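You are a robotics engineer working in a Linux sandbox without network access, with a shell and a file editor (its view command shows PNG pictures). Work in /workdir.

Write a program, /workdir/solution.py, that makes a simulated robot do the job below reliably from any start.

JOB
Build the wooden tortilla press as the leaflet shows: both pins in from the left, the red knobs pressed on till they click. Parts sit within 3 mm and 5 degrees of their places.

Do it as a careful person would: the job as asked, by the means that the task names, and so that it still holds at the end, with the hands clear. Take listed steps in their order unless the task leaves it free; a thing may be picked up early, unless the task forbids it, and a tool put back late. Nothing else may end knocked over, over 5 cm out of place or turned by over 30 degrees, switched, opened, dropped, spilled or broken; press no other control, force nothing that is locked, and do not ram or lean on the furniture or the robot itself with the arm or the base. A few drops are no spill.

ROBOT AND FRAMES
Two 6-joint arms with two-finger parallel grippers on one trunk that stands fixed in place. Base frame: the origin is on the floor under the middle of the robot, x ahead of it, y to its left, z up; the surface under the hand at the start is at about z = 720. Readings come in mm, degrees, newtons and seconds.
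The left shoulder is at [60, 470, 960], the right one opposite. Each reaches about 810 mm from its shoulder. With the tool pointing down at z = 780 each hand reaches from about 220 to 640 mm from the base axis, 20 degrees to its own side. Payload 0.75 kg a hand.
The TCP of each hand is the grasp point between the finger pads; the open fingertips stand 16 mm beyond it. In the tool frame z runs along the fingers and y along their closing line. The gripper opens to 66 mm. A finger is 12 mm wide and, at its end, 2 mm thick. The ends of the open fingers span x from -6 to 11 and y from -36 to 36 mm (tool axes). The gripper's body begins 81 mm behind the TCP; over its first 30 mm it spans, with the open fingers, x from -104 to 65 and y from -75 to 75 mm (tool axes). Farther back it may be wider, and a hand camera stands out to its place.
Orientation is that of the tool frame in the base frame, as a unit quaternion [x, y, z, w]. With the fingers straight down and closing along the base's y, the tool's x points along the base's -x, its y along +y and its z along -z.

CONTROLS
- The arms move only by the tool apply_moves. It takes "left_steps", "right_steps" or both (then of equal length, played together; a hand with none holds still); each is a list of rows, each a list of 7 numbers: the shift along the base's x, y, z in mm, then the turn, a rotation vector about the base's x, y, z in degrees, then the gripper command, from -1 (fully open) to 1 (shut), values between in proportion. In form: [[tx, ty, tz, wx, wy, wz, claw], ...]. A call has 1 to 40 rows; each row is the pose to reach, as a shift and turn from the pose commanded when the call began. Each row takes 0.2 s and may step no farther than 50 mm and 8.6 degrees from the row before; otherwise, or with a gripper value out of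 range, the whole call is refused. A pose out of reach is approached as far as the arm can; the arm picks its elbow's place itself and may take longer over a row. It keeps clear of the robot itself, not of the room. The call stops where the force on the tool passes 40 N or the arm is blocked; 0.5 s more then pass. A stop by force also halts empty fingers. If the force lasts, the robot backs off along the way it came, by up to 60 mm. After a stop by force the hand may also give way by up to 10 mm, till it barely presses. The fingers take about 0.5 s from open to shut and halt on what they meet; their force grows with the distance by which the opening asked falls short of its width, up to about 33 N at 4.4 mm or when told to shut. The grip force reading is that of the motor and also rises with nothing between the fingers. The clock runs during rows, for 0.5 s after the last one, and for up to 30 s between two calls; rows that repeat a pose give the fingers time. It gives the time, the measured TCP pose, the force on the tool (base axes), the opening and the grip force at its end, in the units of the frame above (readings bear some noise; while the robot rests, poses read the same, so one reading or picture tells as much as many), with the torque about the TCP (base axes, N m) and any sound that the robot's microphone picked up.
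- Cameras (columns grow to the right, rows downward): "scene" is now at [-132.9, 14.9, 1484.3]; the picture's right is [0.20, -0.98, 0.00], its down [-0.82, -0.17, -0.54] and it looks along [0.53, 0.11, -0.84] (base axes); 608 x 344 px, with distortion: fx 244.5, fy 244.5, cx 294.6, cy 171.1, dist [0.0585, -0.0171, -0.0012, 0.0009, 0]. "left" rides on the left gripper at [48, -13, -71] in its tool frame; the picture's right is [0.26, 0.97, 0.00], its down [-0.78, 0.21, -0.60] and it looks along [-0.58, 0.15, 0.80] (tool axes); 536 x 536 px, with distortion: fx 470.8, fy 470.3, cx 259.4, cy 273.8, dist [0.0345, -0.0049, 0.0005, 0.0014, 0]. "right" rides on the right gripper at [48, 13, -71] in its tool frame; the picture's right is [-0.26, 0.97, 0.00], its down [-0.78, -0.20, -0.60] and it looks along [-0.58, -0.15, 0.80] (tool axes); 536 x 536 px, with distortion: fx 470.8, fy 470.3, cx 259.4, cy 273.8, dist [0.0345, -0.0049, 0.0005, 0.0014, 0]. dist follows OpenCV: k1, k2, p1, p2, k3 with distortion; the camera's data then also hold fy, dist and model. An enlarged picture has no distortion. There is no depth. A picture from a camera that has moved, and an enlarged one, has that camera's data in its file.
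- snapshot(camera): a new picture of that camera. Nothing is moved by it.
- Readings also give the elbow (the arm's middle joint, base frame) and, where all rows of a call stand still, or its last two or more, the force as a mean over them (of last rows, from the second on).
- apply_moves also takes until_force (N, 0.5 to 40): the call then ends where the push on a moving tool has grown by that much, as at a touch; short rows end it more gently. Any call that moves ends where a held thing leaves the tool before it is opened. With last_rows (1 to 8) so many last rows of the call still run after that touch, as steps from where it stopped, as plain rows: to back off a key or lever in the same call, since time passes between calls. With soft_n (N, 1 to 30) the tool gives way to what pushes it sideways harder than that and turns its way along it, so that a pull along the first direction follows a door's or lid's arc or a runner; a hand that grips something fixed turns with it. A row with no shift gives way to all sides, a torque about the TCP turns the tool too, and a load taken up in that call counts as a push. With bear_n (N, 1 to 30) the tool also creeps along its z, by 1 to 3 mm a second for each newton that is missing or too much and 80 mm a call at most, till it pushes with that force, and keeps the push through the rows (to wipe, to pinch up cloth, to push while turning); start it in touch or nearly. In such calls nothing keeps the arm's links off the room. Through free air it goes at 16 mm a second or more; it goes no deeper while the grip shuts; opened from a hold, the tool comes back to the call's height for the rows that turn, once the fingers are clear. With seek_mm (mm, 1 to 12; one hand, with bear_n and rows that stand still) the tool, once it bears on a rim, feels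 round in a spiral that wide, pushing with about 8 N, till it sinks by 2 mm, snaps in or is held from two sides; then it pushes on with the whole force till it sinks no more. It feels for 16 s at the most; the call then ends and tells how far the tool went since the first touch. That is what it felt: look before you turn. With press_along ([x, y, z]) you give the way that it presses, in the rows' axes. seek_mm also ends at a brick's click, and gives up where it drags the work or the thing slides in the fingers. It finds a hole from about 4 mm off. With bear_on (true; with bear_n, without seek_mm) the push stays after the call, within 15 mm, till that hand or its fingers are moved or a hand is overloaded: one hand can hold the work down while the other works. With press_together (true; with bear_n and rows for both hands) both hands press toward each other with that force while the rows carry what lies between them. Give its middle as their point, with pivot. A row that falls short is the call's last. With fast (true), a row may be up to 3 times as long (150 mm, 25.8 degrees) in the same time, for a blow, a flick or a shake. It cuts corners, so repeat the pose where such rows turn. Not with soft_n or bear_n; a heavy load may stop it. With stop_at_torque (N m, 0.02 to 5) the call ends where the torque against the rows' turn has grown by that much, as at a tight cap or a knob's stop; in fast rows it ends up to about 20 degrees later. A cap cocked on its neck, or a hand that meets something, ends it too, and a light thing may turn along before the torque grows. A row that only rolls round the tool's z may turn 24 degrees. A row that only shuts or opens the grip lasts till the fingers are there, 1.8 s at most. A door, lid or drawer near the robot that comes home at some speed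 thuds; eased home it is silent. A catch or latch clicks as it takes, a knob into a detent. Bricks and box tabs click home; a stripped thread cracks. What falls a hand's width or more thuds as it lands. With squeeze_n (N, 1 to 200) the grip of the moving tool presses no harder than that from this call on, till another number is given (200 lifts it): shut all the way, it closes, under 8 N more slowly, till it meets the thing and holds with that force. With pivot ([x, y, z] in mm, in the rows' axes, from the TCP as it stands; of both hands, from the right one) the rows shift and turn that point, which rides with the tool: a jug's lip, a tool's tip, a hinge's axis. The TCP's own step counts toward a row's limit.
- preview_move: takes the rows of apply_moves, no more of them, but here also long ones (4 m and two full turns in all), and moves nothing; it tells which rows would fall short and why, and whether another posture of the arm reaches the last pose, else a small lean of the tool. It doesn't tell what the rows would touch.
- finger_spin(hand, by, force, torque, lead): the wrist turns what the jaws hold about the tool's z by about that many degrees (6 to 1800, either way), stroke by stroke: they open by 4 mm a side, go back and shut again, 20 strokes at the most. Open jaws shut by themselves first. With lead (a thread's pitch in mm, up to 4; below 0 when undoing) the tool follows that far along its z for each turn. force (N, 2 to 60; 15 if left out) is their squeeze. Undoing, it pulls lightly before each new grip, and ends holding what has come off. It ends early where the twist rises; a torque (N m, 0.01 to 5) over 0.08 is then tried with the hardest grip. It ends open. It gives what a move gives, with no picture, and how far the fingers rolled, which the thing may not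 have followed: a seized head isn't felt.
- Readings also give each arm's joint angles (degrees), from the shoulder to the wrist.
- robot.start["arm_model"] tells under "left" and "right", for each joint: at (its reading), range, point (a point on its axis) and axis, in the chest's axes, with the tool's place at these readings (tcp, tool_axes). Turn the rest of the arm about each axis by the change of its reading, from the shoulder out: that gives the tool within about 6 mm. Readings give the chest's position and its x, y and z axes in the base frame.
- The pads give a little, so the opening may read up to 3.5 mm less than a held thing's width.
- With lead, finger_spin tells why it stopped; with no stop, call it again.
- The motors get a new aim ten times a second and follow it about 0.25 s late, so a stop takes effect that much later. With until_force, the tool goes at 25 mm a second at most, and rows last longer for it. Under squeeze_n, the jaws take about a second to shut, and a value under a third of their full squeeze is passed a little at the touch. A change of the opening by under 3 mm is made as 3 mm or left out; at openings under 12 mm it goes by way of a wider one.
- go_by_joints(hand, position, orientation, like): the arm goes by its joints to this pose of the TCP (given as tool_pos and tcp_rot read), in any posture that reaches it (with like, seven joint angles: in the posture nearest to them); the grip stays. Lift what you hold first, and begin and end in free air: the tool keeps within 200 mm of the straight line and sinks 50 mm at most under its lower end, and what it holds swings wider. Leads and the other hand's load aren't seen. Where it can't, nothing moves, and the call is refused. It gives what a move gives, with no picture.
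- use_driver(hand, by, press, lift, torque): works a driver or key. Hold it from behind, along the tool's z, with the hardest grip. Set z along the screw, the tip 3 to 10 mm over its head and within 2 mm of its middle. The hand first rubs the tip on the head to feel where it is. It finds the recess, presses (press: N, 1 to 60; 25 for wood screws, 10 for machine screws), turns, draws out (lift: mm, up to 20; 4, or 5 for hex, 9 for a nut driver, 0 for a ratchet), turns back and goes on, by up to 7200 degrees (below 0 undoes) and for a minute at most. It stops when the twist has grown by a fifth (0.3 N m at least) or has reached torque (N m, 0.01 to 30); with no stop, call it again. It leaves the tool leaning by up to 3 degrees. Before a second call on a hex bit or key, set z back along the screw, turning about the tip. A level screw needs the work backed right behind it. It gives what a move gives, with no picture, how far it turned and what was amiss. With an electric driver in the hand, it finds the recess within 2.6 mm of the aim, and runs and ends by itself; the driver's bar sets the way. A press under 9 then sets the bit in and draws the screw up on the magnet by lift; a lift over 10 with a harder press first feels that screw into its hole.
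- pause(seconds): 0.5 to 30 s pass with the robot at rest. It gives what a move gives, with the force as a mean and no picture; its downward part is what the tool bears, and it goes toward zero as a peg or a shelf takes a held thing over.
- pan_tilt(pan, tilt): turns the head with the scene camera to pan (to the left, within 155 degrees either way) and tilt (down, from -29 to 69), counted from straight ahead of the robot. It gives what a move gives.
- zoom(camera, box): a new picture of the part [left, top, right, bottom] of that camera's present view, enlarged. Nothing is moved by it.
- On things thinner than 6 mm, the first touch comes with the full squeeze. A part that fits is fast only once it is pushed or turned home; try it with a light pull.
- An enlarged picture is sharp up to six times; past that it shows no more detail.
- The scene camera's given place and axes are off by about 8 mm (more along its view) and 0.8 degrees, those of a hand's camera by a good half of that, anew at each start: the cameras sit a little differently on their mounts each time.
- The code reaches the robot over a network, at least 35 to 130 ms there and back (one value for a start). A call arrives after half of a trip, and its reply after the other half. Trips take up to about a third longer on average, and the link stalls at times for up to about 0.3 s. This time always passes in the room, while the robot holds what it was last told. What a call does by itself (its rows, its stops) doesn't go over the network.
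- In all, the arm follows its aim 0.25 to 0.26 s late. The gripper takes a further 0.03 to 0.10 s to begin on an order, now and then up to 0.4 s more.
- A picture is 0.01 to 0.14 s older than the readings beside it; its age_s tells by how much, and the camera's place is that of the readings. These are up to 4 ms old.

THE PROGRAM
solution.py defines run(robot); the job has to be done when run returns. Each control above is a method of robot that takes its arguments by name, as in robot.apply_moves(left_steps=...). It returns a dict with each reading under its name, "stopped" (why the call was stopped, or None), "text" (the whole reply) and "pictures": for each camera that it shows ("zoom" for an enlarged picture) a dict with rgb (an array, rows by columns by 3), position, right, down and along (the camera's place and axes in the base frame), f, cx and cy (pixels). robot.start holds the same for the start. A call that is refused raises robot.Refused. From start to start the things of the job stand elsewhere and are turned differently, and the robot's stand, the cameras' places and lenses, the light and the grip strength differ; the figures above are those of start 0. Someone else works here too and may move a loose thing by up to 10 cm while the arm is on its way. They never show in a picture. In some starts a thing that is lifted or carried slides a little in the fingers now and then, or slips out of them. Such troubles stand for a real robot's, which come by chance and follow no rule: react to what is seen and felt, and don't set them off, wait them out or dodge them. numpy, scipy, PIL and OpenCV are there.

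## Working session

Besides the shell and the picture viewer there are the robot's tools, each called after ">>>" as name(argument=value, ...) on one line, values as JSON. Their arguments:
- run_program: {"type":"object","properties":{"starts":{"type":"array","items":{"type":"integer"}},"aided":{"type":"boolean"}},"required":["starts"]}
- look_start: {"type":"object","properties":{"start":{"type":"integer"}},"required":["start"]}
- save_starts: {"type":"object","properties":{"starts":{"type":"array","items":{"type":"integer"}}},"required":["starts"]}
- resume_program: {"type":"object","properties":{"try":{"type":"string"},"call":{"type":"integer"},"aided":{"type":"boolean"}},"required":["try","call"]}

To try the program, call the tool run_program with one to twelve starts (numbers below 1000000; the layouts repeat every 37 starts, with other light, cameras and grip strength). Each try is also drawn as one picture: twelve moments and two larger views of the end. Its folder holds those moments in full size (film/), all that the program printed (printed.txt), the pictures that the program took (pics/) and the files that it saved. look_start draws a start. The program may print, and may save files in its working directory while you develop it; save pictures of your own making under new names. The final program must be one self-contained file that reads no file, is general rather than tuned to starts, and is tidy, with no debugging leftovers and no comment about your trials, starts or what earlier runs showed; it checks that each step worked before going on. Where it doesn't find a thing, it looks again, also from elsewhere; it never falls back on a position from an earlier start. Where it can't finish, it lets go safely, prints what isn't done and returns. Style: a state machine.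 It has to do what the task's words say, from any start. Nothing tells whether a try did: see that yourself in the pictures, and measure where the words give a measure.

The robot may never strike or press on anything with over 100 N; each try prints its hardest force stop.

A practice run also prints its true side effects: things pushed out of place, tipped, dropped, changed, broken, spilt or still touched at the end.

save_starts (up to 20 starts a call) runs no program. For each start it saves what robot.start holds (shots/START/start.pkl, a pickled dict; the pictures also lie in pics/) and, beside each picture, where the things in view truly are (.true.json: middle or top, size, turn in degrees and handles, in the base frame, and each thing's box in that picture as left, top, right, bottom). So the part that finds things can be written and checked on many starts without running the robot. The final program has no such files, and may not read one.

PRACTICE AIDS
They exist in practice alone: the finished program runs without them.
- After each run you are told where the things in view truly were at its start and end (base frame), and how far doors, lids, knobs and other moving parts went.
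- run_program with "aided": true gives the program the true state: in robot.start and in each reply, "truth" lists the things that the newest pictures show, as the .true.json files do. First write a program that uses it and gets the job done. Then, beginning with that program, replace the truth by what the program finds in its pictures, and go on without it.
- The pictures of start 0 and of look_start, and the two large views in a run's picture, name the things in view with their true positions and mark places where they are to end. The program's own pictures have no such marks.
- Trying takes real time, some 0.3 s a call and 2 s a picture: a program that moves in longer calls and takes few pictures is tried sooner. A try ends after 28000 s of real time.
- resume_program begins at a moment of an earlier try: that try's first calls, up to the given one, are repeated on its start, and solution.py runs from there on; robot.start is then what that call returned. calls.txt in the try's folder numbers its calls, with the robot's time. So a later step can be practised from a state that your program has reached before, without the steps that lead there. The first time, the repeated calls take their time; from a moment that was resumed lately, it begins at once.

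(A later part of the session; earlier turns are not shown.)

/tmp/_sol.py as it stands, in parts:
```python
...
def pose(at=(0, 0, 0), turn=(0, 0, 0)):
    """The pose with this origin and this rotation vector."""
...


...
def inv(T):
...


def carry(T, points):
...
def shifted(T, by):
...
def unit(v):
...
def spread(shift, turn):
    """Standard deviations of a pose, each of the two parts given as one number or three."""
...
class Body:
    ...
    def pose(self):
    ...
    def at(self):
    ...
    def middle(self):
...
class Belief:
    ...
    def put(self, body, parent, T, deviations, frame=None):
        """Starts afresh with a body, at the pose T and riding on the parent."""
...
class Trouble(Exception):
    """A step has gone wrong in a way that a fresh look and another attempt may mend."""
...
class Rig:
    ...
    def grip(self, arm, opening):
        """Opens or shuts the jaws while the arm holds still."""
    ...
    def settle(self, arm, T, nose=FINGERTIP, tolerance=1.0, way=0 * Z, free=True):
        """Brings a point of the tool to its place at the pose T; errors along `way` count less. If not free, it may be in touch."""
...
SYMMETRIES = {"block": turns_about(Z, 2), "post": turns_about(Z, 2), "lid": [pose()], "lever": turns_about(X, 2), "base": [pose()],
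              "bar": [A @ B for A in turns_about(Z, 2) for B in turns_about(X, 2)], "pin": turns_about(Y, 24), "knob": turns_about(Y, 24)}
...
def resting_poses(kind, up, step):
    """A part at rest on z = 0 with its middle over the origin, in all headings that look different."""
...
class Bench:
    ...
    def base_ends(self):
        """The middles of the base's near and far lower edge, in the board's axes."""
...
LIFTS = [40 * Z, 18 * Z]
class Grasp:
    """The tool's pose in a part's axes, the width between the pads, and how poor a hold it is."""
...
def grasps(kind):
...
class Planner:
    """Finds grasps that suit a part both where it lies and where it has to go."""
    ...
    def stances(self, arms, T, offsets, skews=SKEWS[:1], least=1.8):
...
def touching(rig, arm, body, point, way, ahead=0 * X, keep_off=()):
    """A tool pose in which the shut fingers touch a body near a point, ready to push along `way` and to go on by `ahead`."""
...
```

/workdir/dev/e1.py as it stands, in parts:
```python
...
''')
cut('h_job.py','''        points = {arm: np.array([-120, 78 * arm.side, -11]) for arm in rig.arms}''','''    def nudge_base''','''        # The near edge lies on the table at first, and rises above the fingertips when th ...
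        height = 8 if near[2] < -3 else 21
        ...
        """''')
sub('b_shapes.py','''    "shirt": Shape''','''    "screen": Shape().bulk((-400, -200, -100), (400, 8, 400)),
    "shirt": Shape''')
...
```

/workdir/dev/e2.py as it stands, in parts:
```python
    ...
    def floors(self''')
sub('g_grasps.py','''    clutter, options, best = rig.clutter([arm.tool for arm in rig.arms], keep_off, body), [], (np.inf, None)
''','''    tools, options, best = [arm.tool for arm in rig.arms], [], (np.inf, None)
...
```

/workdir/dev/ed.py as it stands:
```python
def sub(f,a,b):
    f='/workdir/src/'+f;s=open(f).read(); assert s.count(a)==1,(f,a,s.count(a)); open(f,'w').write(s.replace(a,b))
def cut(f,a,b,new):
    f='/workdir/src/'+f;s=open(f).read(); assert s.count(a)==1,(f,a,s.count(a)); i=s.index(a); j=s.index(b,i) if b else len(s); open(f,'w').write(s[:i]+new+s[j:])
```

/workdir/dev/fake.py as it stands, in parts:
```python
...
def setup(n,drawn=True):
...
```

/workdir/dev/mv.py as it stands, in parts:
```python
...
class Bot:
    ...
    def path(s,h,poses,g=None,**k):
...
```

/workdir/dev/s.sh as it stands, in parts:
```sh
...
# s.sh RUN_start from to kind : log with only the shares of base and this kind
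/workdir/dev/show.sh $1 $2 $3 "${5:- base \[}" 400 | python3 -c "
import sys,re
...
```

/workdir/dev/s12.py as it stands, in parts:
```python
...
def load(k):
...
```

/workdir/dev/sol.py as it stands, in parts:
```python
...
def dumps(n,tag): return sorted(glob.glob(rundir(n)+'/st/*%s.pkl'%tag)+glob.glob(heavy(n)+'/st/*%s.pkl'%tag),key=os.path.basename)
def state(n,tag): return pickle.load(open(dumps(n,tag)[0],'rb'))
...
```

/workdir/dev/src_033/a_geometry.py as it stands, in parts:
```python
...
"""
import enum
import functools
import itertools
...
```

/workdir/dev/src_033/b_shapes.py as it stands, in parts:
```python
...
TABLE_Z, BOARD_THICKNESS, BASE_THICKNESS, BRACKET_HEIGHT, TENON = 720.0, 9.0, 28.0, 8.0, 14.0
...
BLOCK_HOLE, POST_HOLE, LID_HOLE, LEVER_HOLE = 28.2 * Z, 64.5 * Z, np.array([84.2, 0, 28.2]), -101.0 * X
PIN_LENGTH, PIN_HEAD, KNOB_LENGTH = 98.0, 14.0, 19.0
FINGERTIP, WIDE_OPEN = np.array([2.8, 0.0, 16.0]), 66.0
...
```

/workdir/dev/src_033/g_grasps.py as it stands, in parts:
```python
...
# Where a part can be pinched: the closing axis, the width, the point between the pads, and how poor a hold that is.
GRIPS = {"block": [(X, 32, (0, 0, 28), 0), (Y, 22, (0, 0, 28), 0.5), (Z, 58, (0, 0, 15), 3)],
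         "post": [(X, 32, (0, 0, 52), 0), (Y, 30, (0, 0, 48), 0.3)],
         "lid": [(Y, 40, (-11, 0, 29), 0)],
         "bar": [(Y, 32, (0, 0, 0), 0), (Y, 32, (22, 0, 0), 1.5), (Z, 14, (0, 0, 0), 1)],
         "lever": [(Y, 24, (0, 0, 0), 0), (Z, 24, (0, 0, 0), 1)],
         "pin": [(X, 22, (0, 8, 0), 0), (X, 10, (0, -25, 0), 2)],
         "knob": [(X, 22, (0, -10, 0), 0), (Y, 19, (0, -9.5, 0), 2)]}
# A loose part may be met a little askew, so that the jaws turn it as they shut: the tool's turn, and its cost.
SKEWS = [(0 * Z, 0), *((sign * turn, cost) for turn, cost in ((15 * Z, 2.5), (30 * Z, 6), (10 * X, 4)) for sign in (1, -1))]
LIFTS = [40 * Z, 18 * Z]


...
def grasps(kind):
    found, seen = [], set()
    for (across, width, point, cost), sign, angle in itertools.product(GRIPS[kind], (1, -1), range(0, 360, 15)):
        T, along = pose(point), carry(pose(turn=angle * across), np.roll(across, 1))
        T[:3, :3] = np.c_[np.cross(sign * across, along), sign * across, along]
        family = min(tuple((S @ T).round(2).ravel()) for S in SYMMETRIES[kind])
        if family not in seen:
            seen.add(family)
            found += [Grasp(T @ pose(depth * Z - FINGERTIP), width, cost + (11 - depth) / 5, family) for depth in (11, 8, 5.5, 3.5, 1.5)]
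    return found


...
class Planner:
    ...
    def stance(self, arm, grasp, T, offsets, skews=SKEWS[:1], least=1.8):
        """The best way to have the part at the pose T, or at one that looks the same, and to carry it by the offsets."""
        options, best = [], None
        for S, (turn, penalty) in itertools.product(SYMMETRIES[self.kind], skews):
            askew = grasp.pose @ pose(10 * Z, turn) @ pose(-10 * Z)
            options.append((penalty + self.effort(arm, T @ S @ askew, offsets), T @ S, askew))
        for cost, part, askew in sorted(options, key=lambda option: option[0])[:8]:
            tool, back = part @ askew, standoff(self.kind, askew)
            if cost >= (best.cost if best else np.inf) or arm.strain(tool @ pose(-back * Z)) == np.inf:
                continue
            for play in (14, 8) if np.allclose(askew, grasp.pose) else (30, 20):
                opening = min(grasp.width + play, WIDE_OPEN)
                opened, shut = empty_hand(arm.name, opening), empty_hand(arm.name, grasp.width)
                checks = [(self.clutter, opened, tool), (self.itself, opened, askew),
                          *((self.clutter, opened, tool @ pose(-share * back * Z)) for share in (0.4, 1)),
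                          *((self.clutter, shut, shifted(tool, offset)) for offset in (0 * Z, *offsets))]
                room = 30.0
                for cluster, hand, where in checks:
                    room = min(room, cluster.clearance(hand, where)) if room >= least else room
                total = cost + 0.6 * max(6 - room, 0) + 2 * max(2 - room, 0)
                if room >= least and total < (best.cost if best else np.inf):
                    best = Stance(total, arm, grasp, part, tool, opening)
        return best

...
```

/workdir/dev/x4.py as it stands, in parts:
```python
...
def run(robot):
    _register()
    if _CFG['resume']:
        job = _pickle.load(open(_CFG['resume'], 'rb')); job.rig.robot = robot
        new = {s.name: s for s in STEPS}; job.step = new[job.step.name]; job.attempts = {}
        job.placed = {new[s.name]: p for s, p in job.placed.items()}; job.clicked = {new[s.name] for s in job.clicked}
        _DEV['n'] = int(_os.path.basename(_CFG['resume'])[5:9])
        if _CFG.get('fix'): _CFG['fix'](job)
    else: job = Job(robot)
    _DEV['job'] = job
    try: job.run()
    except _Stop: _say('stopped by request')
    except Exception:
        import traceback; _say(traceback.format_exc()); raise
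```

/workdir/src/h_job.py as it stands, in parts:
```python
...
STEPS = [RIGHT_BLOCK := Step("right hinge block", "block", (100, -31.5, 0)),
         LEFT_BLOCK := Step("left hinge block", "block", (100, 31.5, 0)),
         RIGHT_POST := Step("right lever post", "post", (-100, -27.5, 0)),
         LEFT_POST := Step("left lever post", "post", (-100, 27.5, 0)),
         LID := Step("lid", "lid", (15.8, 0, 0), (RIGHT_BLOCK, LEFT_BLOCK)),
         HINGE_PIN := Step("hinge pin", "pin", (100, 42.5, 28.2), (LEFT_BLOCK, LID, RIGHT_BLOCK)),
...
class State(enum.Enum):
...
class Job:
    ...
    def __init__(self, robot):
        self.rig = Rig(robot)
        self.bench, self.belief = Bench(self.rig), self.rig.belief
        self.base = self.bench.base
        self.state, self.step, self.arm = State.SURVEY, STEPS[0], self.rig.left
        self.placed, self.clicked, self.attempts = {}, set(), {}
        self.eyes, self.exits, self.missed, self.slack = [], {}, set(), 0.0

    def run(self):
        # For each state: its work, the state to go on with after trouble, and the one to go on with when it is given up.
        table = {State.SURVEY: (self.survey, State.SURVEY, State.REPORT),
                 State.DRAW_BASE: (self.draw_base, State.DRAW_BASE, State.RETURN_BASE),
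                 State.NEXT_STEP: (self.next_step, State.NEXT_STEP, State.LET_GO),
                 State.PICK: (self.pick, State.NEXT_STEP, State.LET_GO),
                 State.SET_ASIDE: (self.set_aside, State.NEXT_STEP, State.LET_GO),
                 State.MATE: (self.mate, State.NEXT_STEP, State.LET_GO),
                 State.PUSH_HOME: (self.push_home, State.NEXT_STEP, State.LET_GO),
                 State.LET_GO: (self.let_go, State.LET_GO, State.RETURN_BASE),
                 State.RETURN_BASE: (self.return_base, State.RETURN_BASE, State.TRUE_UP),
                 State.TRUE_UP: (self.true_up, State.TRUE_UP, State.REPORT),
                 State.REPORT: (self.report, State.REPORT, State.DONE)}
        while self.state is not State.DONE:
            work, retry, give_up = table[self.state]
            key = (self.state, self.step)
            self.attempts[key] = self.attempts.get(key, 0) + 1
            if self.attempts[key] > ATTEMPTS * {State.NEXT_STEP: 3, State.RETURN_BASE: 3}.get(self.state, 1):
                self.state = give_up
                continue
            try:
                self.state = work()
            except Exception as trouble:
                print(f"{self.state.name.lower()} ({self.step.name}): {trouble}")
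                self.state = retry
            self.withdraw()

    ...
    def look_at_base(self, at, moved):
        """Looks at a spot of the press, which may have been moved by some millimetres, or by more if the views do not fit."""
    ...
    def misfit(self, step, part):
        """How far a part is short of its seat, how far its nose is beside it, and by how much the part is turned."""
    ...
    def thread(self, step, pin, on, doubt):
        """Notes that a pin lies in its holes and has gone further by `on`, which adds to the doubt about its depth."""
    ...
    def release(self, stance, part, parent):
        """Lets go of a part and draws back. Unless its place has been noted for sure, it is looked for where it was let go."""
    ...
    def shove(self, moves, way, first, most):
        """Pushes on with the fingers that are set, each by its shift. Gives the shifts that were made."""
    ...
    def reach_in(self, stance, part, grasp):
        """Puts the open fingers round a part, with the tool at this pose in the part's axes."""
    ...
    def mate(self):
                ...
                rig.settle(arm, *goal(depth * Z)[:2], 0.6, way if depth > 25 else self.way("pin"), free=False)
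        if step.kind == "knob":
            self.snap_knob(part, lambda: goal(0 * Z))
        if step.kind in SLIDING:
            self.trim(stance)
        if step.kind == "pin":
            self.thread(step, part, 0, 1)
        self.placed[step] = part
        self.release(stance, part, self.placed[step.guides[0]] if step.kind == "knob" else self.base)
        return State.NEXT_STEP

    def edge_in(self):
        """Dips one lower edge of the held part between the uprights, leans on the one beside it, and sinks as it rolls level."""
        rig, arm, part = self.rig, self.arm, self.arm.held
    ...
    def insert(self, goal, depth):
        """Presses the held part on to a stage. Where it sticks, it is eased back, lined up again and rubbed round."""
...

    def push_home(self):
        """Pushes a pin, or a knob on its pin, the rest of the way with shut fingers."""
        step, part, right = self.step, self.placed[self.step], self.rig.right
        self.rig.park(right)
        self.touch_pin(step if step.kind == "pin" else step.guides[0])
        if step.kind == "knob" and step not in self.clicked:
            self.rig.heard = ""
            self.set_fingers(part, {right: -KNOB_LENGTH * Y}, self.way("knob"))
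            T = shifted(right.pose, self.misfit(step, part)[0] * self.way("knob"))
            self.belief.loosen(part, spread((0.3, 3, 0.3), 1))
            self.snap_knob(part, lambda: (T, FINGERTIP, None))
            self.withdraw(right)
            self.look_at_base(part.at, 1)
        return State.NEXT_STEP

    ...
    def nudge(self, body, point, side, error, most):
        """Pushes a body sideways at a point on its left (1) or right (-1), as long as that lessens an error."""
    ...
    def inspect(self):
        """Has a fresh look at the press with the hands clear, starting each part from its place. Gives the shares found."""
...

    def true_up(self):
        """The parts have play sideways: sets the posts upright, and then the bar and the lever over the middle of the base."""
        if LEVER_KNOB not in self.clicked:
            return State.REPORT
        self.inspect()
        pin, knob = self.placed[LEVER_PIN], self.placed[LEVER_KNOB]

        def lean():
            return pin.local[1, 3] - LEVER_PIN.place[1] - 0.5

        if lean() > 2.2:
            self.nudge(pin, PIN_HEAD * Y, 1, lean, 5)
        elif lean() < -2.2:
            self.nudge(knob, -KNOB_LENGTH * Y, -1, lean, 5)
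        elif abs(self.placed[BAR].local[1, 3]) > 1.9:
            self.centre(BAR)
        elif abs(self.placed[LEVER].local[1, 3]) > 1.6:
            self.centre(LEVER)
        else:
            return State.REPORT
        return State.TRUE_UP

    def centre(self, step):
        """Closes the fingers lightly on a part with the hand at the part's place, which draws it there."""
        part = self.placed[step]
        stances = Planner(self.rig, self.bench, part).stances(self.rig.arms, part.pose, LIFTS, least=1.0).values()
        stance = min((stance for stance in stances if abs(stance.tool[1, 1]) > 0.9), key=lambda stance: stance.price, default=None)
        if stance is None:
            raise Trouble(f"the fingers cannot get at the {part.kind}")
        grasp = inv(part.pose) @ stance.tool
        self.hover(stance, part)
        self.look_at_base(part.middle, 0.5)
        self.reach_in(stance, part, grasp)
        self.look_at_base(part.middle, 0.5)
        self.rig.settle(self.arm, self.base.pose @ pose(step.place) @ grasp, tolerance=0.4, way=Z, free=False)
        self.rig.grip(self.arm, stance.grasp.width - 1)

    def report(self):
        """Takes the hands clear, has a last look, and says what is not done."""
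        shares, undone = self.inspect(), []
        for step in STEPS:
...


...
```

```bash
cd /workdir/dev; cat > /tmp/e3.py <<'EOF'
import sys; sys.path.insert(0,'/workdir/dev')
from ed import *
sub('h_job.py','''        self.release(stance, part, self.placed[step.guides[0]] if step.kind == "knob" else self.base)
        return State.NEXT_STEP
''','''        self.release(stance, part, self.placed[step.guides[0]] if step.kind == "knob" else self.base)
        if step in self.clicked:
            self.ease_pin(step.guides[0])
        return State.NEXT_STEP
''')
sub('h_job.py','''    def push_home(self):''','''    def ease_pin(self, step):
        """The push on its knob may have taken a pin to the end of its play. The left fingers push it back to the middle."""
        pin, way, arm = self.placed[step], self.way("pin"), self.rig.left
        if (surplus := self.misfit(step, pin)[0] - PIN_PLAY / 2) > 0.5:
            self.thread(step, pin, min(self.shove({arm: surplus * way}, way, 0, 3)[arm] @ way, surplus), 1)

    def push_home(self):''')
sub('b_shapes.py','PIN_LENGTH, PIN_HEAD, KNOB_LENGTH = 98.0, 14.0, 19.0','PIN_LENGTH, PIN_HEAD, PIN_PLAY, KNOB_LENGTH = 98.0, 14.0, 2.0, 19.0')
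cut('h_job.py','    def true_up(self):','    def centre(self, step):','''    def true_up(self):
        """The parts have play sideways: brings the pins, and then the bar and the lever, over the middle of the base."""
        if LEVER_KNOB not in self.clicked:
            return State.REPORT
        self.inspect()

        def offset(step):
            return self.placed[step].local[1, 3] - step.place[1] - PIN_PLAY / 2 * (step.kind == "pin")

        for step, most in ((HINGE_PIN, 2.0), (LEVER_PIN, 2.0), (BAR, 1.9), (LEVER, 1.6)):
            if abs(offset(step)) < most:
                continue
            if step.kind != "pin":
                self.centre(step)
            elif offset(step) > 0:
                self.nudge(self.placed[step], PIN_HEAD * Y, 1, lambda: offset(step), 4)
            else:
                knob = self.placed[STEPS[STEPS.index(step) + 1]]
                self.nudge(knob, -KNOB_LENGTH * Y, -1, lambda: offset(step), 4)
            return State.TRUE_UP
        return State.REPORT

''')
EOF
python3 /tmp/e3.py; cat > t_tip.py <<'EOF'
"feasibility of the return fingertips, of pin nudges and of centring pinches"
from sol import *
def fix(job):
    new={s.name:s for s in STEPS}; job.placed={new[s.name]:p for s,p in job.placed.items()}; job.clicked={new[s.name] for s in job.clicked}; return job
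for run in ('34_78','34_44','34_53'):
    fs=[f for f in dumps(run,'return_base')]
    for f in fs[:2]+fs[-2:-1]:
      for dy in ((0,-50) if run!='34_44' else (0,)):
        job=fix(pickle.load(open(f,'rb'))); rig,bench=job.rig,job.bench
        bench.board.local=shifted(bench.board.local,dy*Y)
        edge=bench.base_ends[0,2]; low,height=(True,8) if edge<-3 else (False,21); out=[]
        for w in (78,70):
            points={arm:np.array([-120,w*arm.side,height-edge-BASE_THICKNESS]) for arm in rig.arms}
            spot=carry(job.base.pose,list(points.values())).mean(axis=0)
            for arm,point in points.items():
                screen=[("screen",pose(spot,(90-90*arm.side)*Z))]
                try:
                    T=touching(rig,arm,job.base,carry(job.base.pose,point),X,(-bench.along-110*low)*X,screen)
                    out.append('%d%s z%s tip%s'%(w,arm.name[0],T[:3,2].round(2).tolist(),carry(inv(job.base.pose)@T,FINGERTIP).round().astype(int).tolist()))
                except Trouble as e: out.append('%d%s FAIL'%(w,arm.name[0]))
        print(bench.board.at[:2].round(),'%.0f'%bench.along,*out)
    for dy in ((0,-50) if run!='34_44' else (0,)):
        job=fix(state(run,'true_up')); rig,bench=job.rig,job.bench; bench.board.local=shifted(bench.board.local,dy*Y); out=[]
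        for s,p in job.placed.items():
            if s.kind in ('pin','knob'):
                side=1 if s.kind=='pin' else -1; arm=rig.arms[side<0]
                try: T=touching(rig,arm,p,carry(p.pose,PIN_HEAD*Y if side>0 else -KNOB_LENGTH*Y),-side*Y); out.append('%s %s'%(s.name,T[:3,2].round(2).tolist()))
                except Trouble: out.append(s.name+' FAIL')
            if s.kind in ('bar','lever'):
                st=[x for x in Planner(rig,bench,p).stances(rig.arms,p.pose,LIFTS,least=1.0).values() if abs(x.tool[1,1])>0.9]
                b=min(st,key=lambda x:x.price,default=None)
                out.append('%s %s'%(s.name,'FAIL' if b is None else '%s %.1f z%s o%d tip%s'%(b.arm.name[0],b.price,b.tool[:3,2].round(2).tolist(),b.opening,carry(inv(p.pose)@b.tool,FINGERTIP).round().tolist())))
        print('  ',bench.board.at[:2].round(),*out,sep=' | ')
EOF
python3 t_tip.py
```

```text
[581.  11.] -203 78l z[-0.0, -0.24, -0.97] tip[-129, 78, -9] 78r z[-0.11, 0.39, -0.91] tip[-130, -78, -9] 70l z[-0.0, -0.31, -0.95] tip[-129, 70, -9] 70r z[-0.11, 0.39, -0.91] tip[-130, -70, -9]
[581. -39.] -203 78l z[-0.08, -0.3, -0.95] tip[-130, 78, -9] 78r z[-0.11, 0.39, -0.91] tip[-130, -78, -9] 70l z[-0.11, -0.39, -0.91] tip[-130, 70, -9] 70r z[-0.11, 0.39, -0.91] tip[-130, -70, -9]
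[581.  11.] -113 78l z[0.68, -0.18, -0.71] tip[-122, 78, -22] 78r z[0.68, 0.18, -0.71] tip[-122, -78, -22] 70l z[0.61, -0.35, -0.71] tip[-123, 70, -22] 70r z[0.68, 0.18, -0.71] tip[-122, -70, -22]
[581. -39.] -113 78l z[0.68, -0.18, -0.71] tip[-122, 78, -22] 78r z[0.68, 0.18, -0.71] tip[-122, -78, -22] 70l z[0.61, -0.35, -0.71] tip[-123, 70, -22] 70r z[0.68, 0.18, -0.71] tip[-122, -70, -22]
[582.  11.] -39 78l z[0.82, -0.22, -0.53] tip[-122, 78, -18] 78r z[0.82, 0.22, -0.53] tip[-122, -78, -18] 70l z[0.82, -0.22, -0.53] tip[-122, 70, -18] 70r z[0.82, 0.22, -0.53] tip[-122, -70, -18]
[582. -39.] -39 78l z[0.82, -0.22, -0.53] tip[-122, 78, -18] 78r z[0.82, 0.22, -0.53] tip[-123, -78, -18] 70l z[0.82, -0.22, -0.53] tip[-122, 70, -18] 70r z[0.82, 0.22, -0.53] tip[-121, -70, -18]
   | [582.  11.] | hinge pin [0.82, -0.22, -0.53] | hinge knob FAIL | pressure bar FAIL | lever l 9.0 z[0.71, -0.02, -0.7] o38 tip[2.0, 0.0, -2.0] | lever pin [-0.0, -0.85, -0.53] | lever knob [0.0, 0.85, -0.53]
   | [582. -39.] | hinge pin FAIL | hinge knob [0.5, 0.5, -0.71] | pressure bar r 8.7 z[0.5, 0.0, -0.87] o46 tip[-21.0, 0.0, -1.0] | lever r 4.9 z[0.71, -0.02, -0.7] o38 tip[2.0, 0.0, -2.0] | lever pin [-0.0, -0.85, -0.53] | lever knob [0.0, 0.85, -0.53]
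[531. -36.] -157 78l z[-0.08, -0.3, -0.95] tip[-130, 78, -9] 78r z[-0.08, 0.3, -0.95] tip[-129, -78, -9] 70l z[-0.11, -0.39, -0.91] tip[-130, 70, -9] 70r z[-0.11, 0.39, -0.91] tip[-131, -70, -9]
[531. -36.] -110 78l z[0.22, -0.22, -0.95] tip[-125, 78, -22] 78r z[0.0, 0.71, -0.71] tip[-127, -79, -22] 70l z[0.29, -0.29, -0.91] tip[-127, 69, -22] 70r z[0.0, 0.71, -0.71] tip[-131, -71, -22]
[533. -37.] -9 78l z[0.68, -0.18, -0.71] tip[-122, 78, -15] 78r z[0.68, 0.18, -0.71] tip[-122, -78, -15] 70l z[0.68, -0.18, -0.71] tip[-123, 70, -15] 70r z[0.73, 0.42, -0.53] tip[-122, -70, -15]
   | [533. -37.] | hinge pin [0.42, -0.73, -0.53] | hinge knob [0.42, 0.73, -0.53] | pressure bar r 7.4 z[0.49, 0.01, -0.87] o46 tip[-21.0, 0.0, -1.0] | lever r 3.1 z[0.71, -0.01, -0.71] o38 tip[2.0, 0.0, -2.0] | lever pin [-0.0, -0.85, -0.53] | lever knob [0.0, 0.85, -0.53]
[534.   8.] -157 78l z[-0.08, -0.3, -0.95] tip[-130, 78, -9] 78r z[-0.11, 0.39, -0.91] tip[-130, -78, -9] 70l z[-0.11, -0.39, -0.91] tip[-130, 70, -9] 70r z[-0.11, 0.39, -0.91] tip[-131, -70, -9]
[534. -42.] -157 78l z[-0.08, -0.3, -0.95] tip[-130, 78, -9] 78r z[-0.11, 0.39, -0.91] tip[-130, -78, -9] 70l z[-0.11, -0.39, -0.91] tip[-130, 70, -9] 70r z[-0.11, 0.39, -0.91] tip[-131, -70, -9]
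[534.   8.] -111 78l z[0.18, -0.68, -0.71] tip[-123, 78, -22] 78r z[0.15, 0.27, -0.95] tip[-130, -79, -22] 70l z[0.18, -0.68, -0.71] tip[-124, 70, -22] 70r z[0.18, 0.68, -0.71] tip[-128, -71, -22]
[534. -42.] -111 78l z[0.35, -0.2, -0.91] tip[-124, 78, -22] 78r z[0.0, 0.71, -0.71] tip[-127, -79, -22] 70l z[0.29, -0.29, -0.91] tip[-127, 69, -22] 70r z[0.18, 0.68, -0.71] tip[-128, -71, -22]
[536.   9.] -24 78l z[0.68, -0.18, -0.71] tip[-122, 78, -16] 78r z[0.68, 0.18, -0.71] tip[-122, -78, -16] 70l z[0.68, -0.18, -0.71] tip[-123, 70, -16] 70r z[0.68, 0.18, -0.71] tip[-123, -70, -16]
[536. -41.] -24 78l z[0.68, -0.18, -0.71] tip[-122, 78, -16] 78r z[0.68, 0.18, -0.71] tip[-122, -78, -16] 70l z[0.68, -0.18, -0.71] tip[-123, 70, -16] 70r z[0.68, 0.18, -0.71] tip[-123, -70, -16]
   | [537.   9.] | hinge pin [0.42, -0.73, -0.53] | hinge knob [0.42, 0.73, -0.53] | pressure bar l 9.6 z[0.51, 0.03, -0.86] o46 tip[-21.0, 0.0, -1.0] | lever l 4.6 z[0.71, -0.02, -0.7] o38 tip[2.0, -0.0, -2.0] | lever pin [-0.22, -0.82, -0.53] | lever knob [0.0, 0.85, -0.53]
   | [537. -41.] | hinge pin [0.5, -0.5, -0.71] | hinge knob [0.42, 0.73, -0.53] | pressure bar r 5.8 z[0.51, 0.03, -0.86] o46 tip[1.0, -0.0, -1.0] | lever r 3.3 z[0.71, -0.02, -0.7] o38 tip[2.0, -0.0, -2.0] | lever pin [-0.0, -0.85, -0.53] | lever knob [0.0, 0.85, -0.53]
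```

```bash
cd /workdir/dev; cat > /tmp/e4.py <<'EOF'
import sys; sys.path.insert(0,'/workdir/dev')
from ed import *
cut('h_job.py','    def true_up(self):','    def centre(self, step):','''    def true_up(self):
        """The parts have play sideways: brings the pins, the lid with the bar, and the lever over the middle of the base."""
        if LEVER_KNOB not in self.clicked:
            return State.REPORT
        self.inspect()

        def offset(step):
            return self.placed[step].local[1, 3] - step.place[1] - PIN_PLAY / 2 * (step.kind == "pin")

        for step, most in ((HINGE_PIN, 2.0), (LEVER_PIN, 2.0), (BAR, 1.9), (LEVER, 1.6)):
            if abs(offset(step)) < most or self.attempts[step] >= 2 + (step == LEVER):
                continue
            self.attempts[step] += 1
            side = np.sign(offset(step))
            if step == LEVER:
                self.centre(step)
            elif step == BAR:
                self.nudge(self.placed[LID], (-60, 85 * side, 11), side, lambda: offset(step), 4)
            elif side > 0:
                self.nudge(self.placed[step], PIN_HEAD * Y, side, lambda: offset(step), 4)
            else:
                self.nudge(self.placed[STEPS[STEPS.index(step) + 1]], -KNOB_LENGTH * Y, side, lambda: offset(step), 4)
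            return State.TRUE_UP
        return State.REPORT

''')
sub('h_job.py','''self.placed, self.clicked, self.attempts = {}, set(), {}''','''self.placed, self.clicked, self.attempts = {}, set(), collections.Counter()''')
sub('h_job.py','''            self.attempts[key] = self.attempts.get(key, 0) + 1
''','''            self.attempts[key] += 1
''')
sub('a_geometry.py','import enum\n','import collections\nimport enum\n')
EOF
python3 /tmp/e4.py; sed -i 's/job.attempts = {}/job.attempts = collections.Counter()/' x4.py; cat > /tmp/t5.py <<'EOF'
import sys; sys.path.insert(0,'/workdir/dev')
from sol import *
def fix(job):
    new={s.name:s for s in STEPS}; job.placed={new[s.name]:p for s,p in job.placed.items()}; job.clicked={new[s.name] for s in job.clicked}; return job
for run in ('34_78','34_44','34_53','34_79','34_45'):
    for dy in ((0,-50) if run not in ('34_44','34_79') else (0,)):
        job=fix(state(run,'true_up')); rig,bench=job.rig,job.bench; bench.board.local=shifted(bench.board.local,dy*Y); out=[]
        p=job.placed[LID]
        for side in (1,-1):
            arm=rig.arms[side<0]
            try: T=touching(rig,arm,p,carry(p.pose,(-60,85*side,11)),-side*Y); out.append('%s %s'%(T[:3,2].round(2).tolist(),carry(inv(p.pose)@T,FINGERTIP).round().tolist()))
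            except Trouble: out.append('FAIL')
        p=job.placed[LEVER]
        st=[x for x in Planner(rig,bench,p).stances(rig.arms,p.pose,LIFTS,least=1.0).values() if abs(x.tool[1,1])>0.9]
        b=min(st,key=lambda x:x.price,default=None)
        out.append('%s'%('FAIL' if b is None else '%s %.1f z%s o%d tip%s'%(b.arm.name[0],b.price,b.tool[:3,2].round(2).tolist(),b.opening,carry(inv(p.pose)@b.tool,FINGERTIP).round().tolist())))
        print('  ',bench.board.at[:2].round(),*out,sep=' | ')
EOF
python3 /tmp/t5.py
```

```text
   | [582.  11.] | [-0.0, -0.71, -0.71] [-60.0, 87.0, 11.0] | [0.22, 0.82, -0.53] [-60.0, -88.0, 11.0] | l 9.0 z[0.71, -0.02, -0.7] o38 tip[2.0, 0.0, -2.0]
   | [582. -39.] | [0.18, -0.68, -0.71] [-60.0, 87.0, 11.0] | [0.0, 0.71, -0.71] [-60.0, -87.0, 11.0] | r 4.9 z[0.71, -0.02, -0.7] o38 tip[2.0, 0.0, -2.0]
   | [533. -37.] | [-0.0, -0.71, -0.71] [-60.0, 87.0, 11.0] | [0.0, 0.85, -0.53] [-60.0, -86.0, 11.0] | r 3.1 z[0.71, -0.01, -0.71] o38 tip[2.0, 0.0, -2.0]
   | [537.   9.] | [-0.0, -0.71, -0.71] [-60.0, 87.0, 11.0] | [0.0, 0.85, -0.53] [-60.0, -86.0, 11.0] | l 4.6 z[0.71, -0.02, -0.7] o38 tip[2.0, -0.0, -2.0]
   | [537. -41.] | [-0.0, -0.71, -0.71] [-60.0, 87.0, 11.0] | [0.0, 0.85, -0.53] [-60.0, -86.0, 11.0] | r 3.3 z[0.71, -0.02, -0.7] o38 tip[2.0, -0.0, -2.0]
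   | [539. -40.] | [-0.0, -0.71, -0.71] [-60.0, 87.0, 11.0] | [0.0, 0.85, -0.53] [-60.0, -86.0, 11.0] | r 3.5 z[0.71, -0.01, -0.71] o38 tip[1.0, -0.0, -1.0]
   | [589.  10.] | [-0.0, -0.71, -0.71] [-60.0, 87.0, 11.0] | [0.18, 0.68, -0.71] [-60.0, -87.0, 11.0] | FAIL
   | [589. -40.] | [0.22, -0.82, -0.53] [-60.0, 88.0, 11.0] | [0.18, 0.68, -0.71] [-60.0, -87.0, 11.0] | r 5.9 z[0.71, -0.03, -0.71] o38 tip[1.0, -0.0, -1.0]
```

```bash
cd /workdir/dev; cat > /tmp/e5.py <<'EOF'
import sys; sys.path.insert(0,'/workdir/dev')
from ed import *
cut('h_job.py','    def centre(self, step):','    def report(self):','''    def centre_lever(self):
        """Closes the fingers lightly on the lever with the hand over the middle of the base, which draws it there."""
        lever = self.placed[LEVER]
        planner = Planner(self.rig, self.bench, lever)
        holds = [Grasp(shifted(grasp.pose, -nearer * X), grasp.width, grasp.cost + nearer / 15)
                 for grasp in grasps("lever") if abs(grasp.pose[1, 1]) > 0.9 for nearer in (0, 15, 30)]
        stances = (planner.stance(arm, hold, lever.pose, LIFTS, least=1.0) for arm in self.rig.arms for hold in holds)
        stance = min(filter(None, stances), key=lambda stance: stance.price, default=None)
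        if stance is None:
            raise Trouble("the fingers cannot get at the lever")
        grasp = inv(lever.pose) @ stance.tool
        self.hover(stance, lever)
        self.look_at_base(lever.middle, 0.5)
        self.reach_in(stance, lever, grasp)
        self.look_at_base(lever.middle, 0.5)
        self.rig.settle(self.arm, self.base.pose @ pose(LEVER.place) @ grasp, tolerance=0.4, way=Z, free=False)
        self.rig.grip(self.arm, stance.grasp.width - 1)

''')
sub('h_job.py','self.centre(step)','self.centre_lever()')
EOF
python3 /tmp/e5.py; cat > /tmp/t5.py <<'EOF'
import sys; sys.path.insert(0,'/workdir/dev')
from sol import *
def fix(job):
    new={s.name:s for s in STEPS}; job.placed={new[s.name]:p for s,p in job.placed.items()}; job.clicked={new[s.name] for s in job.clicked}; return job
class Got(Exception): pass
def hover(b,p): raise Got('%s %.1f z%s o%d tip%s'%(b.arm.name[0],b.price,b.tool[:3,2].round(2).tolist(),b.opening,carry(inv(p.pose)@b.tool,FINGERTIP).round().tolist()))
for run in ('34_78','34_44','34_45'):
    for dy in ((0,-50) if run not in ('34_44','34_79') else (0,)):
        job=fix(state(run,'true_up')); rig,bench=job.rig,job.bench; bench.board.local=shifted(bench.board.local,dy*Y); job.hover=hover; t=time.time()
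        try: job.centre_lever()
        except Exception as e: print(bench.board.at[:2].round(),e,'%.1f'%(time.time()-t))
EOF
python3 /tmp/t5.py; ls ../runs/033_start79/st | head -30; cat pl4.py | head -40
```

```text
[582.  11.] l 8.7 z[0.71, -0.02, -0.7] o38 tip[-29.0, 0.0, -1.0] 0.4
[582. -39.] r 4.9 z[0.71, -0.02, -0.7] o38 tip[2.0, 0.0, -2.0] 0.5
[533. -37.] r 3.1 z[0.71, -0.01, -0.71] o38 tip[2.0, 0.0, -2.0] 0.7
[589.  10.] l 9.6 z[0.71, -0.03, -0.71] o38 tip[-29.0, -0.0, -1.0] 0.3
[589. -40.] r 5.9 z[0.71, -0.03, -0.71] o38 tip[1.0, -0.0, -1.0] 0.4
from fake import *
job=setup(1)
kn=[p for p in job.bench.parts if p.kind=='knob']; kn.sort(key=lambda p:p.at[0]); part=kn[1]
pl=Planner(job.rig,job.bench,part); arm=job.rig.right
for g in grasps('knob'):
    z=g.pose[:3,2]; tip=carry(g.pose,FINGERTIP)
    if g.width==22 and z[2]<-0.8 and z[1]>0.1 and g.cost>1.8:
        print('z',z.round(2),'x',g.pose[:3,0].round(2),tip.round(1))
        for k in (0,1,2,3,4,-1,-2,-3,-4):
            T=part.pose@SYMMETRIES['knob'][k]@g.pose
            e=pl.effort(arm,T,LIFTS)
            if e<np.inf: print('   ',k,hl(T),'%.1f'%e,'open %.1f %.1f shut %.1f'%(pl.clutter.clearance(empty_hand('right',36),T),pl.clutter.clearance(empty_hand('right',30),T),pl.clutter.clearance(empty_hand('right',22),T)))
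```

```bash
cd /workdir/dev; cat fake.py; ls ../shots | tr '\n' ' '; python3 - <<'EOF'
import json,glob,collections,numpy as np
d=collections.defaultdict(list)
for f in sorted(glob.glob('/workdir/shots/*/pics/*scene*.true.json')+glob.glob('/workdir/shots/*/*scene*.true.json')):
    t=json.load(open(f)); t=t['things'] if isinstance(t,dict) else t
    for x in t:
        if 'centre' in x: d[x['name']].append(x['centre'])
for k,v in d.items():
    v=np.array(v); print(k,len(v),v.min(0),v.max(0))
EOF
```

```text
from sol import *
class Fake:
    class Refused(Exception): pass
    def __init__(s,n): s.start=pickle.load(open('/workdir/shots/%d/start.pkl'%n,'rb'))
NAMES={'hinge block':'block','lever post':'post','press lid':'lid','pressure bar':'bar','press lever':'lever','steel pin':'pin','red knob':'knob'}
def truth(n): return json.load(open('/workdir/shots/%d/pics/000_scene.true.json'%n))['things']
def setup(n,drawn=True):
    job=Job(Fake(n)); b=job.bench; th=truth(n)
    c=[t for t in th if t['name'] in('tortilla press board','press base')][0]['centre']
    b.board.local=pose((c[0],c[1],729))
    if drawn: b.base.local=resting_base(DRAWN_EDGE+120-c[0])
    for arm in job.rig.arms: arm.linkage.q=inverse(arm.side,PARK[arm.name]); arm.linkage.cached=(None,None)
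    for arm in job.rig.arms:
        frames,_,tool=links(arm.side,arm.q); arm.forearm.local=inv(tool)@frames[3]
    for t in th:
        k=NAMES.get(t['name'])
        if not k: continue
        p=[p for p in b.parts if p.kind==k and not p.known][0]
        if k in('pin','knob'): R=pose()
        elif t['tilt']>60: R=turned((t['yaw']+90)*Z,90*X)
        else: R=turned((t['yaw']+90)*Z)
        T=shifted(R,np.array(t['centre'])-carry(R,SHAPES[k].middle))
        if k=='bar' and t['tilt']: T[2,3]=736
        job.belief.put(p,b.board,T,spread(.5,.5))
    return job
def hl(T):
    z=T[:3,2]; return 'h%4.0f l%3.0f'%(np.degrees(np.arctan2(z[1],z[0])),np.degrees(np.arccos(-z[2])))
0 1 10 11 12 13 14 15 16 17 18 19 2 3 4 5 6 7 8 9 hinge block 40 [474. 223. 731.] [732. 455. 758.]
lever post 40 [435. 222. 776.] [551. 305. 776.]
press lid 20 [ 535. -370.  753.] [ 586. -320.  753.]
pressure bar 20 [459. 342. 732.] [698. 455. 736.]
press lever 20 [ 536. -235.  741.] [ 586. -185.  741.]
steel pin 40 [495. 144. 745.] [625. 194. 745.]
red knob 40 [ 495. -176.  743.] [ 625. -125.  743.]
press base 19 [535. -40. 743.] [585.  10. 743.]
tortilla press board 18 [535. -40. 733.] [585.  10. 733.]
yellow t-shirt 1 [ 585. -532.  758.] [ 585. -532.  758.]
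```

```bash
cd /workdir/dev; cat > /tmp/e6.py <<'EOF'
import sys; sys.path.insert(0,'/workdir/dev')
from ed import *
sub('g_grasps.py','''# A loose part may be met a little askew, so that the jaws turn it as they shut: the tool's turn, and its cost.
SKEWS = [(0 * Z, 0), *((sign * turn, cost) for turn, cost in ((15 * Z, 2.5), (30 * Z, 6), (10 * X, 4)) for sign in (1, -1))]''',
'''# A loose part may be met a little askew, so that the jaws turn it as they shut: the tool's turns about the vertical and
# about its own x, and their cost.
SKEWS = [(0, 0, 0), *((sign * yaw, sign * tilt, cost) for yaw, tilt, cost in ((15, 0, 2.5), (30, 0, 6), (0, 10, 4)) for sign in (1, -1))]''')
sub('g_grasps.py','''        for S, (turn, penalty) in itertools.product(SYMMETRIES[self.kind], skews):
            askew = grasp.pose @ pose(10 * Z, turn) @ pose(-10 * Z)''','''        for S, (yaw, tilt, penalty) in itertools.product(SYMMETRIES[self.kind], skews):
            askew = grasp.pose @ pose(10 * Z, yaw * (T @ S @ grasp.pose)[2, :3] + tilt * X) @ pose(-10 * Z)''')
EOF
python3 /tmp/e6.py; cat > t_env.py <<'EOF'
from fake import *
job=setup(1); b=job.bench
for p in b.parts: p.known=False
for kind,ups,spots in (('block',(Z,X,Y),[(730,300),(760,430),(790,430),(830,430),(760,250),(800,250),(700,130)]),('bar',(Z,),[(730,400),(770,400),(800,400),(760,270)]),('post',(Z,),[(650,220),(650,130)]),('lid',(Z,),[(686,-320),(650,-250)]),('lever',(Z,),[(686,-185),(650,-120)]),('pin',(unit(Z+Y/14),),[(725,194),(700,130)]),('knob',(Z,Y),[(725,-125),(700,-60)])):
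    part=[p for p in b.parts if p.kind==kind][0]
    for up in ups:
        for x,y in spots:
            out=[]
            for T in resting_poses(kind,up,22.5)[:8]:
                job.belief.put(part,b.board,shifted(T,(x,y,729 if x<720 else 720)),spread(.5,.5))
                st=Planner(job.rig,b,part).stances([job.rig.left if y>0 else job.rig.right],part.pose,LIFTS,SKEWS,0.6).values()
                best=min(st,key=lambda s:s.price,default=None)
                out.append('  - ' if best is None else '%4.0f'%best.price)
            print(kind,up.round(),x,y,*out,flush=True)
    part.known=False
EOF
time python3 t_env.py
```

```text
block [0. 0. 1.] 730 300    4    7    5    4    4    6    5    5
block [0. 0. 1.] 760 430    7    6    8    5    7    6    8    5
block [0. 0. 1.] 790 430   -    -    -    -    -    -    -    - 
block [0. 0. 1.] 830 430   -    -    -    -    -    -    -    - 
block [0. 0. 1.] 760 250   -    -    -    -    -    -    -    - 
block [0. 0. 1.] 800 250   -    -    -    -    -    -    -    - 
block [0. 0. 1.] 700 130   11   14    8    7   11   14    9    8
block [1. 0. 0.] 730 300   -    -    17   15   15   -    -    - 
block [1. 0. 0.] 760 430    8    6   12   11   14   14   18   - 
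block [1. 0. 0.] 790 430   -    -    -    -    -    -    -    - 
block [1. 0. 0.] 830 430   -    -    -    -    -    -    -    - 
block [1. 0. 0.] 760 250   -    -    -    -    -    -    -    - 
block [1. 0. 0.] 800 250   -    -    -    -    -    -    -    - 
block [1. 0. 0.] 700 130   -    -    -    -    -    -    -    - 
block [0. 1. 0.] 730 300   -    -    -    -    -    -    -    - 
block [0. 1. 0.] 760 430   16   16   -    -    -    -    19   20
block [0. 1. 0.] 790 430   -    -    -    -    -    -    -    - 
block [0. 1. 0.] 830 430   -    -    -    -    -    -    -    - 
block [0. 1. 0.] 760 250   -    -    -    -    -    -    -    - 
block [0. 1. 0.] 800 250   -    -    -    -    -    -    -    - 
block [0. 1. 0.] 700 130   -    -    -    -    -    -    -    - 
bar [0. 0. 1.] 730 400   11   13   17   -    -    -    -    11
bar [0. 0. 1.] 770 400   12   13   -    -    -    -    17   12
bar [0. 0. 1.] 800 400   -    -    -    -    -    -    -    - 
bar [0. 0. 1.] 760 270   -    -    -    -    -    -    -    - 
post [0. 0. 1.] 650 220    1    2    1    1    1    2    1    1
post [0. 0. 1.] 650 130    3    4    3    3    3    4    3    4
lid [0. 0. 1.] 686 -320    2    3    3    7   -    16    7    4
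lid [0. 0. 1.] 650 -250    2    3    2    3    7   15    7    4
lever [0. 0. 1.] 686 -185    6    8    6    8   -    -    -    17
lever [0. 0. 1.] 650 -120    8    8   10   13   18   -    -    17
pin [0. 0. 1.] 725 194   -    -    -    -    -    -    -    - 
pin [0. 0. 1.] 700 130   -     8    7    6    7   12   -    - 
knob [0. 0. 1.] 725 -125   -    -    -    -    -    -    -    - 
knob [0. 0. 1.] 700 -60   -    -    -    -    -    -    -    - 
knob [0. 1. 0.] 725 -125   - 
knob [0. 1. 0.] 700 -60   - 
real	2m54.739s
user	2m54.807s
sys	0m0.060s
```

```bash
cd /workdir/dev; python3 - <<'EOF'
import json,glob,numpy as np
for n in range(20):
    t=json.load(open('/workdir/shots/%d/pics/000_scene.true.json'%n))['things']
    B=[x for x in t if x['name'] in ('tortilla press board','press base')][0]['centre']
    out=[]
    for x in t:
        if x['name'] in ('hinge block','pressure bar','lever post'):
            c=np.array(x['centre'])
            if abs(c[1]-B[1]-295)>2: out.append('%s(%d,%d,%d) r%d y%d t%d'%(x['name'].split()[-1],c[0]-B[0],c[1]-B[1],c[2],np.hypot(c[0]-60,c[1]-470),x['yaw'],x['tilt']))
    print(n,B[:2],*out)
EOF
grep -h "  plan " ../runs/0{27,28,29,34}_*/dev.txt | awk '{print}' | python3 -c "
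import sys,re,numpy as np
for l in sys.stdin:
    k=l.split()[3]; v=[float(x) for x in re.findall(r'-?\d+\.\d*',l.split(']')[0].split('[')[1])]
    r=min(np.hypot(v[0]-60,v[1]-470),np.hypot(v[0]-60,v[1]+470))
    if r>655: print(k,v,round(r),re.sub(r' +',' ',l.split(']',1)[1])[:60])
" | sort -u | head -40
```

```text
0 [585.0, 10.0] block(129,260,758) r683 y37 t0 post(-82,212,776) r507 y-96 t0 bar(61,413,736) r587 y-21 t0
1 [585.0, 10.0] block(147,242,749) r706 y-5 t0 post(-93,254,776) r478 y70 t0 bar(29,426,736) r555 y-104 t0
2 [535.0, -40.0] block(114,447,749) r592 y-74 t0 bar(-76,382,736) r419 y126 t0
3 [535.0, 10.0] block(133,337,758) r620 y-157 t0 bar(-3,434,735) r472 y-42 t10
4 [585.0, 10.0] block(14,394,758) r543 y162 t0 block(-98,213,758) r493 y122 t0 bar(94,378,736) r624 y142 t0
5 [535.0, -40.0] block(189,408,731) r671 y38 t90 bar(-29,449,732) r450 y-82 t12
6 [535.0, 10.0] block(-38,404,758) r440 y156 t0 post(-100,236,776) r436 y0 t0 bar(54,408,736) r531 y-130 t0
7 [535.0, -40.0] block(125,405,758) r609 y-16 t0 bar(-47,425,736) r436 y64 t0
8 [585.0, 10.0] block(146,290,749) r692 y24 t0 post(-100,213,776) r491 y137 t0 bar(113,367,736) r644 y57 t0
9 [585.0, 10.0] block(14,424,758) r540 y-93 t0 block(-1,213,758) r579 y-7 t0 bar(82,405,736) r609 y163 t0
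10 [585.0, -40.0] block(128,359,758) r670 y78 t0 bar(62,422,736) r593 y14 t0
11 [585.0, 10.0] block(133,339,758) r669 y-137 t0 post(-95,213,776) r495 y5 t0 bar(-45,445,734) r480 y43 t8
12 [535.0, -40.0] block(54,493,731) r529 y-103 t90 bar(-73,382,736) r421 y63 t0
block [707.4, 361.0, 757.4] 657  left cost 1.3+0.5 z [0.51, -0.04, -0.86] open 36 tip [ 5.5 
block [712.0, 317.4, 757.2] 670  left cost 2.4+0.5 z [0.51, -0.1, -0.86] open 36 tip [ 5.5 0
block [714.9, 351.2, 753.3] 666  left cost 3.1+0.5 z [0.48, -0.52, -0.7] open 36 tip [ 7.8 0
block [718.8, 262.9, 758.4] 691  left cost 5.3+1.6 z [0.43, -0.57, -0.7] open 36 tip [-3.9 0
block [727.2, 368.3, 730.9] 675  left cost 10.8+4.9 z [0.49, -0.23, -0.84] open 66.0 tip [ 0
block [727.6, 367.4, 730.6] 675  left cost 10.8+4.9 z [0.48, -0.22, -0.85] open 66.0 tip [ 0
block [728.4, 367.1, 730.2] 676  left cost 10.8+4.9 z [0.49, -0.23, -0.84] open 66.0 tip [ 0
block [731.0, 294.3, 749.1] 694  left cost 8.2+0.0 z [0.71, 0.13, -0.69] open 62 tip [ 0. -7
knob [621.6, -125.3, 746.8] 659  right cost 3.3+3.9 z [0.71, -0.02, -0.7] open 33 tip [ 0. -
knob [626.4, -125.5, 744.0] 663  right cost 3.4+3.9 z [0.71, -0.03, -0.7] open 33 tip [ 0. -Traceback (most recent call last):
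  File "<stdin>", line 4, in <module>
IndexError: list index out of range
```

```bash
cd /workdir/dev; cat > /tmp/e7.py <<'EOF'
import sys; sys.path.insert(0,'/workdir/dev')
from ed import *
sub('g_grasps.py','''(Y, 22, (0, 0, 28), 0.5), (Z, 58, (0, 0, 15), 3)],''','''(Y, 22, (0, 0, 28), 0.5), (Z, 58, (0, 0, 15), 3), (X, 32, (0, 0, 8), 6), (Y, 22, (0, 0, 8), 6)],''')
sub('g_grasps.py','''(Y, 32, (22, 0, 0), 1.5), (Z, 14''','''(Y, 32, (22, 0, 0), 1.5), (Y, 32, (42, 0, 0), 6), (Z, 14''')
sub('g_grasps.py','''LIFTS = [40 * Z, 18 * Z]
''','''# The tool's angles round the closing axis, and their cost. Those in between serve at the edge of the reach.
ANGLES = [*((angle, 0) for angle in range(0, 360, 15)), *((angle + more, 3) for angle in range(45, 360, 90) for more in (-6, 6))]
LIFTS = [40 * Z, 18 * Z]
''')
sub('g_grasps.py','''    for (across, width, point, cost), sign, angle in itertools.product(GRIPS[kind], (1, -1), range(0, 360, 15)):''',
'''    for (across, width, point, cost), sign, (angle, extra) in itertools.product(GRIPS[kind], (1, -1), ANGLES):''')
sub('g_grasps.py','''width, cost + (11 - depth) / 5, family) for depth in (11, 8, 5.5, 3.5, 1.5)]''','''width, cost + extra + (11 - depth) / 5, family) for depth in (11, 8, 5.5, 3.5, 1.5)]''')
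EOF
cp ../src/g_grasps.py /tmp/g_old.py; python3 /tmp/e7.py; cat > t_env.py <<'EOF'
from fake import *
job=setup(1); b=job.bench
for p in b.parts: p.known=False
C={'block':((Z,X,Y),[(695,230),(690,160),(760,430),(760,330),(760,250),(780,430)]),'bar':((Z,),[(690,380),(680,230),(775,400),(775,300)]),'lid':((Z,),[(686,-320)]),'lever':((Z,),[(686,-185),(650,-120)]),'pin':((unit(Z+Y/14),),[(690,194),(690,130)]),'knob':((Z,Y),[(700,-160),(700,-100)])}
for kind in sys.argv[1:]:
    ups,spots=C[kind]
    part=[p for p in b.parts if p.kind==kind][0]
    for up in ups:
        for x,y in spots:
            out=[]; t=time.time()
            for T in resting_poses(kind,up,22.5)[:8]:
                job.belief.put(part,b.board,shifted(T,(x,y,729 if x<720 else 720)),spread(.5,.5))
                st=Planner(job.rig,b,part).stances([job.rig.left if y>0 else job.rig.right],part.pose,LIFTS,SKEWS,0.6).values()
                best=min(st,key=lambda s:s.price,default=None)
                out.append('  - ' if best is None else '%4.0f'%best.price)
            print(kind,up.round(),x,y,'r%d'%np.hypot(x-60,abs(y)-470),*out,'%.1fs'%((time.time()-t)/len(out)),flush=True)
    part.known=False
EOF
(python3 t_env.py block > /tmp/o1 &  python3 t_env.py bar lid lever pin knob > /tmp/o2; wait); cat /tmp/o1 /tmp/o2
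```

```text
block [0. 0. 1.] 695 230 r678    3    6    3    4    3    5    3    5 3.1s
block [0. 0. 1.] 690 160 r702    6    8    4    4    5    8    5    5 2.1s
block [0. 0. 1.] 760 430 r701    7    6    8    5    7    6    8    5 1.7s
block [0. 0. 1.] 760 330 r713    7   10    9    6    6   10   10    7 1.3s
block [0. 0. 1.] 760 250 r733   -    -    -    -    -    -    -    -  0.9s
block [0. 0. 1.] 780 430 r721    8   11   14    8    7   11   14    9 1.0s
block [1. 0. 0.] 695 230 r678    4    7    8    9    8    9    6    8 1.8s
block [1. 0. 0.] 690 160 r702    6   11   10   13   14   15   11   14 1.3s
block [1. 0. 0.] 760 430 r701    8    6   12   11   14   14   18   12 1.2s
block [1. 0. 0.] 760 330 r713   11   20   -    -    -    -    -    13 0.9s
block [1. 0. 0.] 760 250 r733   -    -    -    -    -    -    -    -  0.8s
block [1. 0. 0.] 780 430 r721   11   11   -    -    -    -    -    -  0.9s
block [0. 1. 0.] 695 230 r678    9   14    8    9    6    8   10   10 1.7s
block [0. 1. 0.] 690 160 r702   15   18   12   15   14   18   11   14 1.1s
block [0. 1. 0.] 760 430 r701   16   16   20   12   15   15   19   18 1.0s
block [0. 1. 0.] 760 330 r713   -    -    -    20   -    -    -    -  0.8s
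block [0. 1. 0.] 760 250 r733   -    -    -    -    -    -    -    -  0.7s
block [0. 1. 0.] 780 430 r721   -    -    -    -    -    -    -    -  0.8s
bar [0. 0. 1.] 690 380 r636    5    5    8   13   14    9    6    5 5.0s
bar [0. 0. 1.] 680 230 r664    7    9   14   -    15   10    7    6 3.0s
bar [0. 0. 1.] 775 400 r718   13   13   -    -    -    -    20   10 1.3s
bar [0. 0. 1.] 775 300 r734   -    -    -    -    -    -    -    -  1.0s
lid [0. 0. 1.] 686 -320 r643    2    3    3    7   -    16    7    4 0.9s
lever [0. 0. 1.] 686 -185 r687    6    8    6    8   -    -    -    17 0.5s
lever [0. 0. 1.] 650 -120 r686    8    8   10   13   18   -    -    17 0.6s
pin [0. 0. 1.] 690 194 r687    9    5    8    3    7    6   10   -  9.7s
pin [0. 0. 1.] 690 130 r715   16    7   10    7    6   11   -    -  6.0s
knob [0. 0. 1.] 700 -160 r711   13   13   16   -    10   10   10   16 2.5s
knob [0. 0. 1.] 700 -100 r739   -    -    -    -    -    -    -    -  1.9s
knob [0. 1. 0.] 700 -160 r711    9 2.3s
knob [0. 1. 0.] 700 -100 r739   -  1.7s
```

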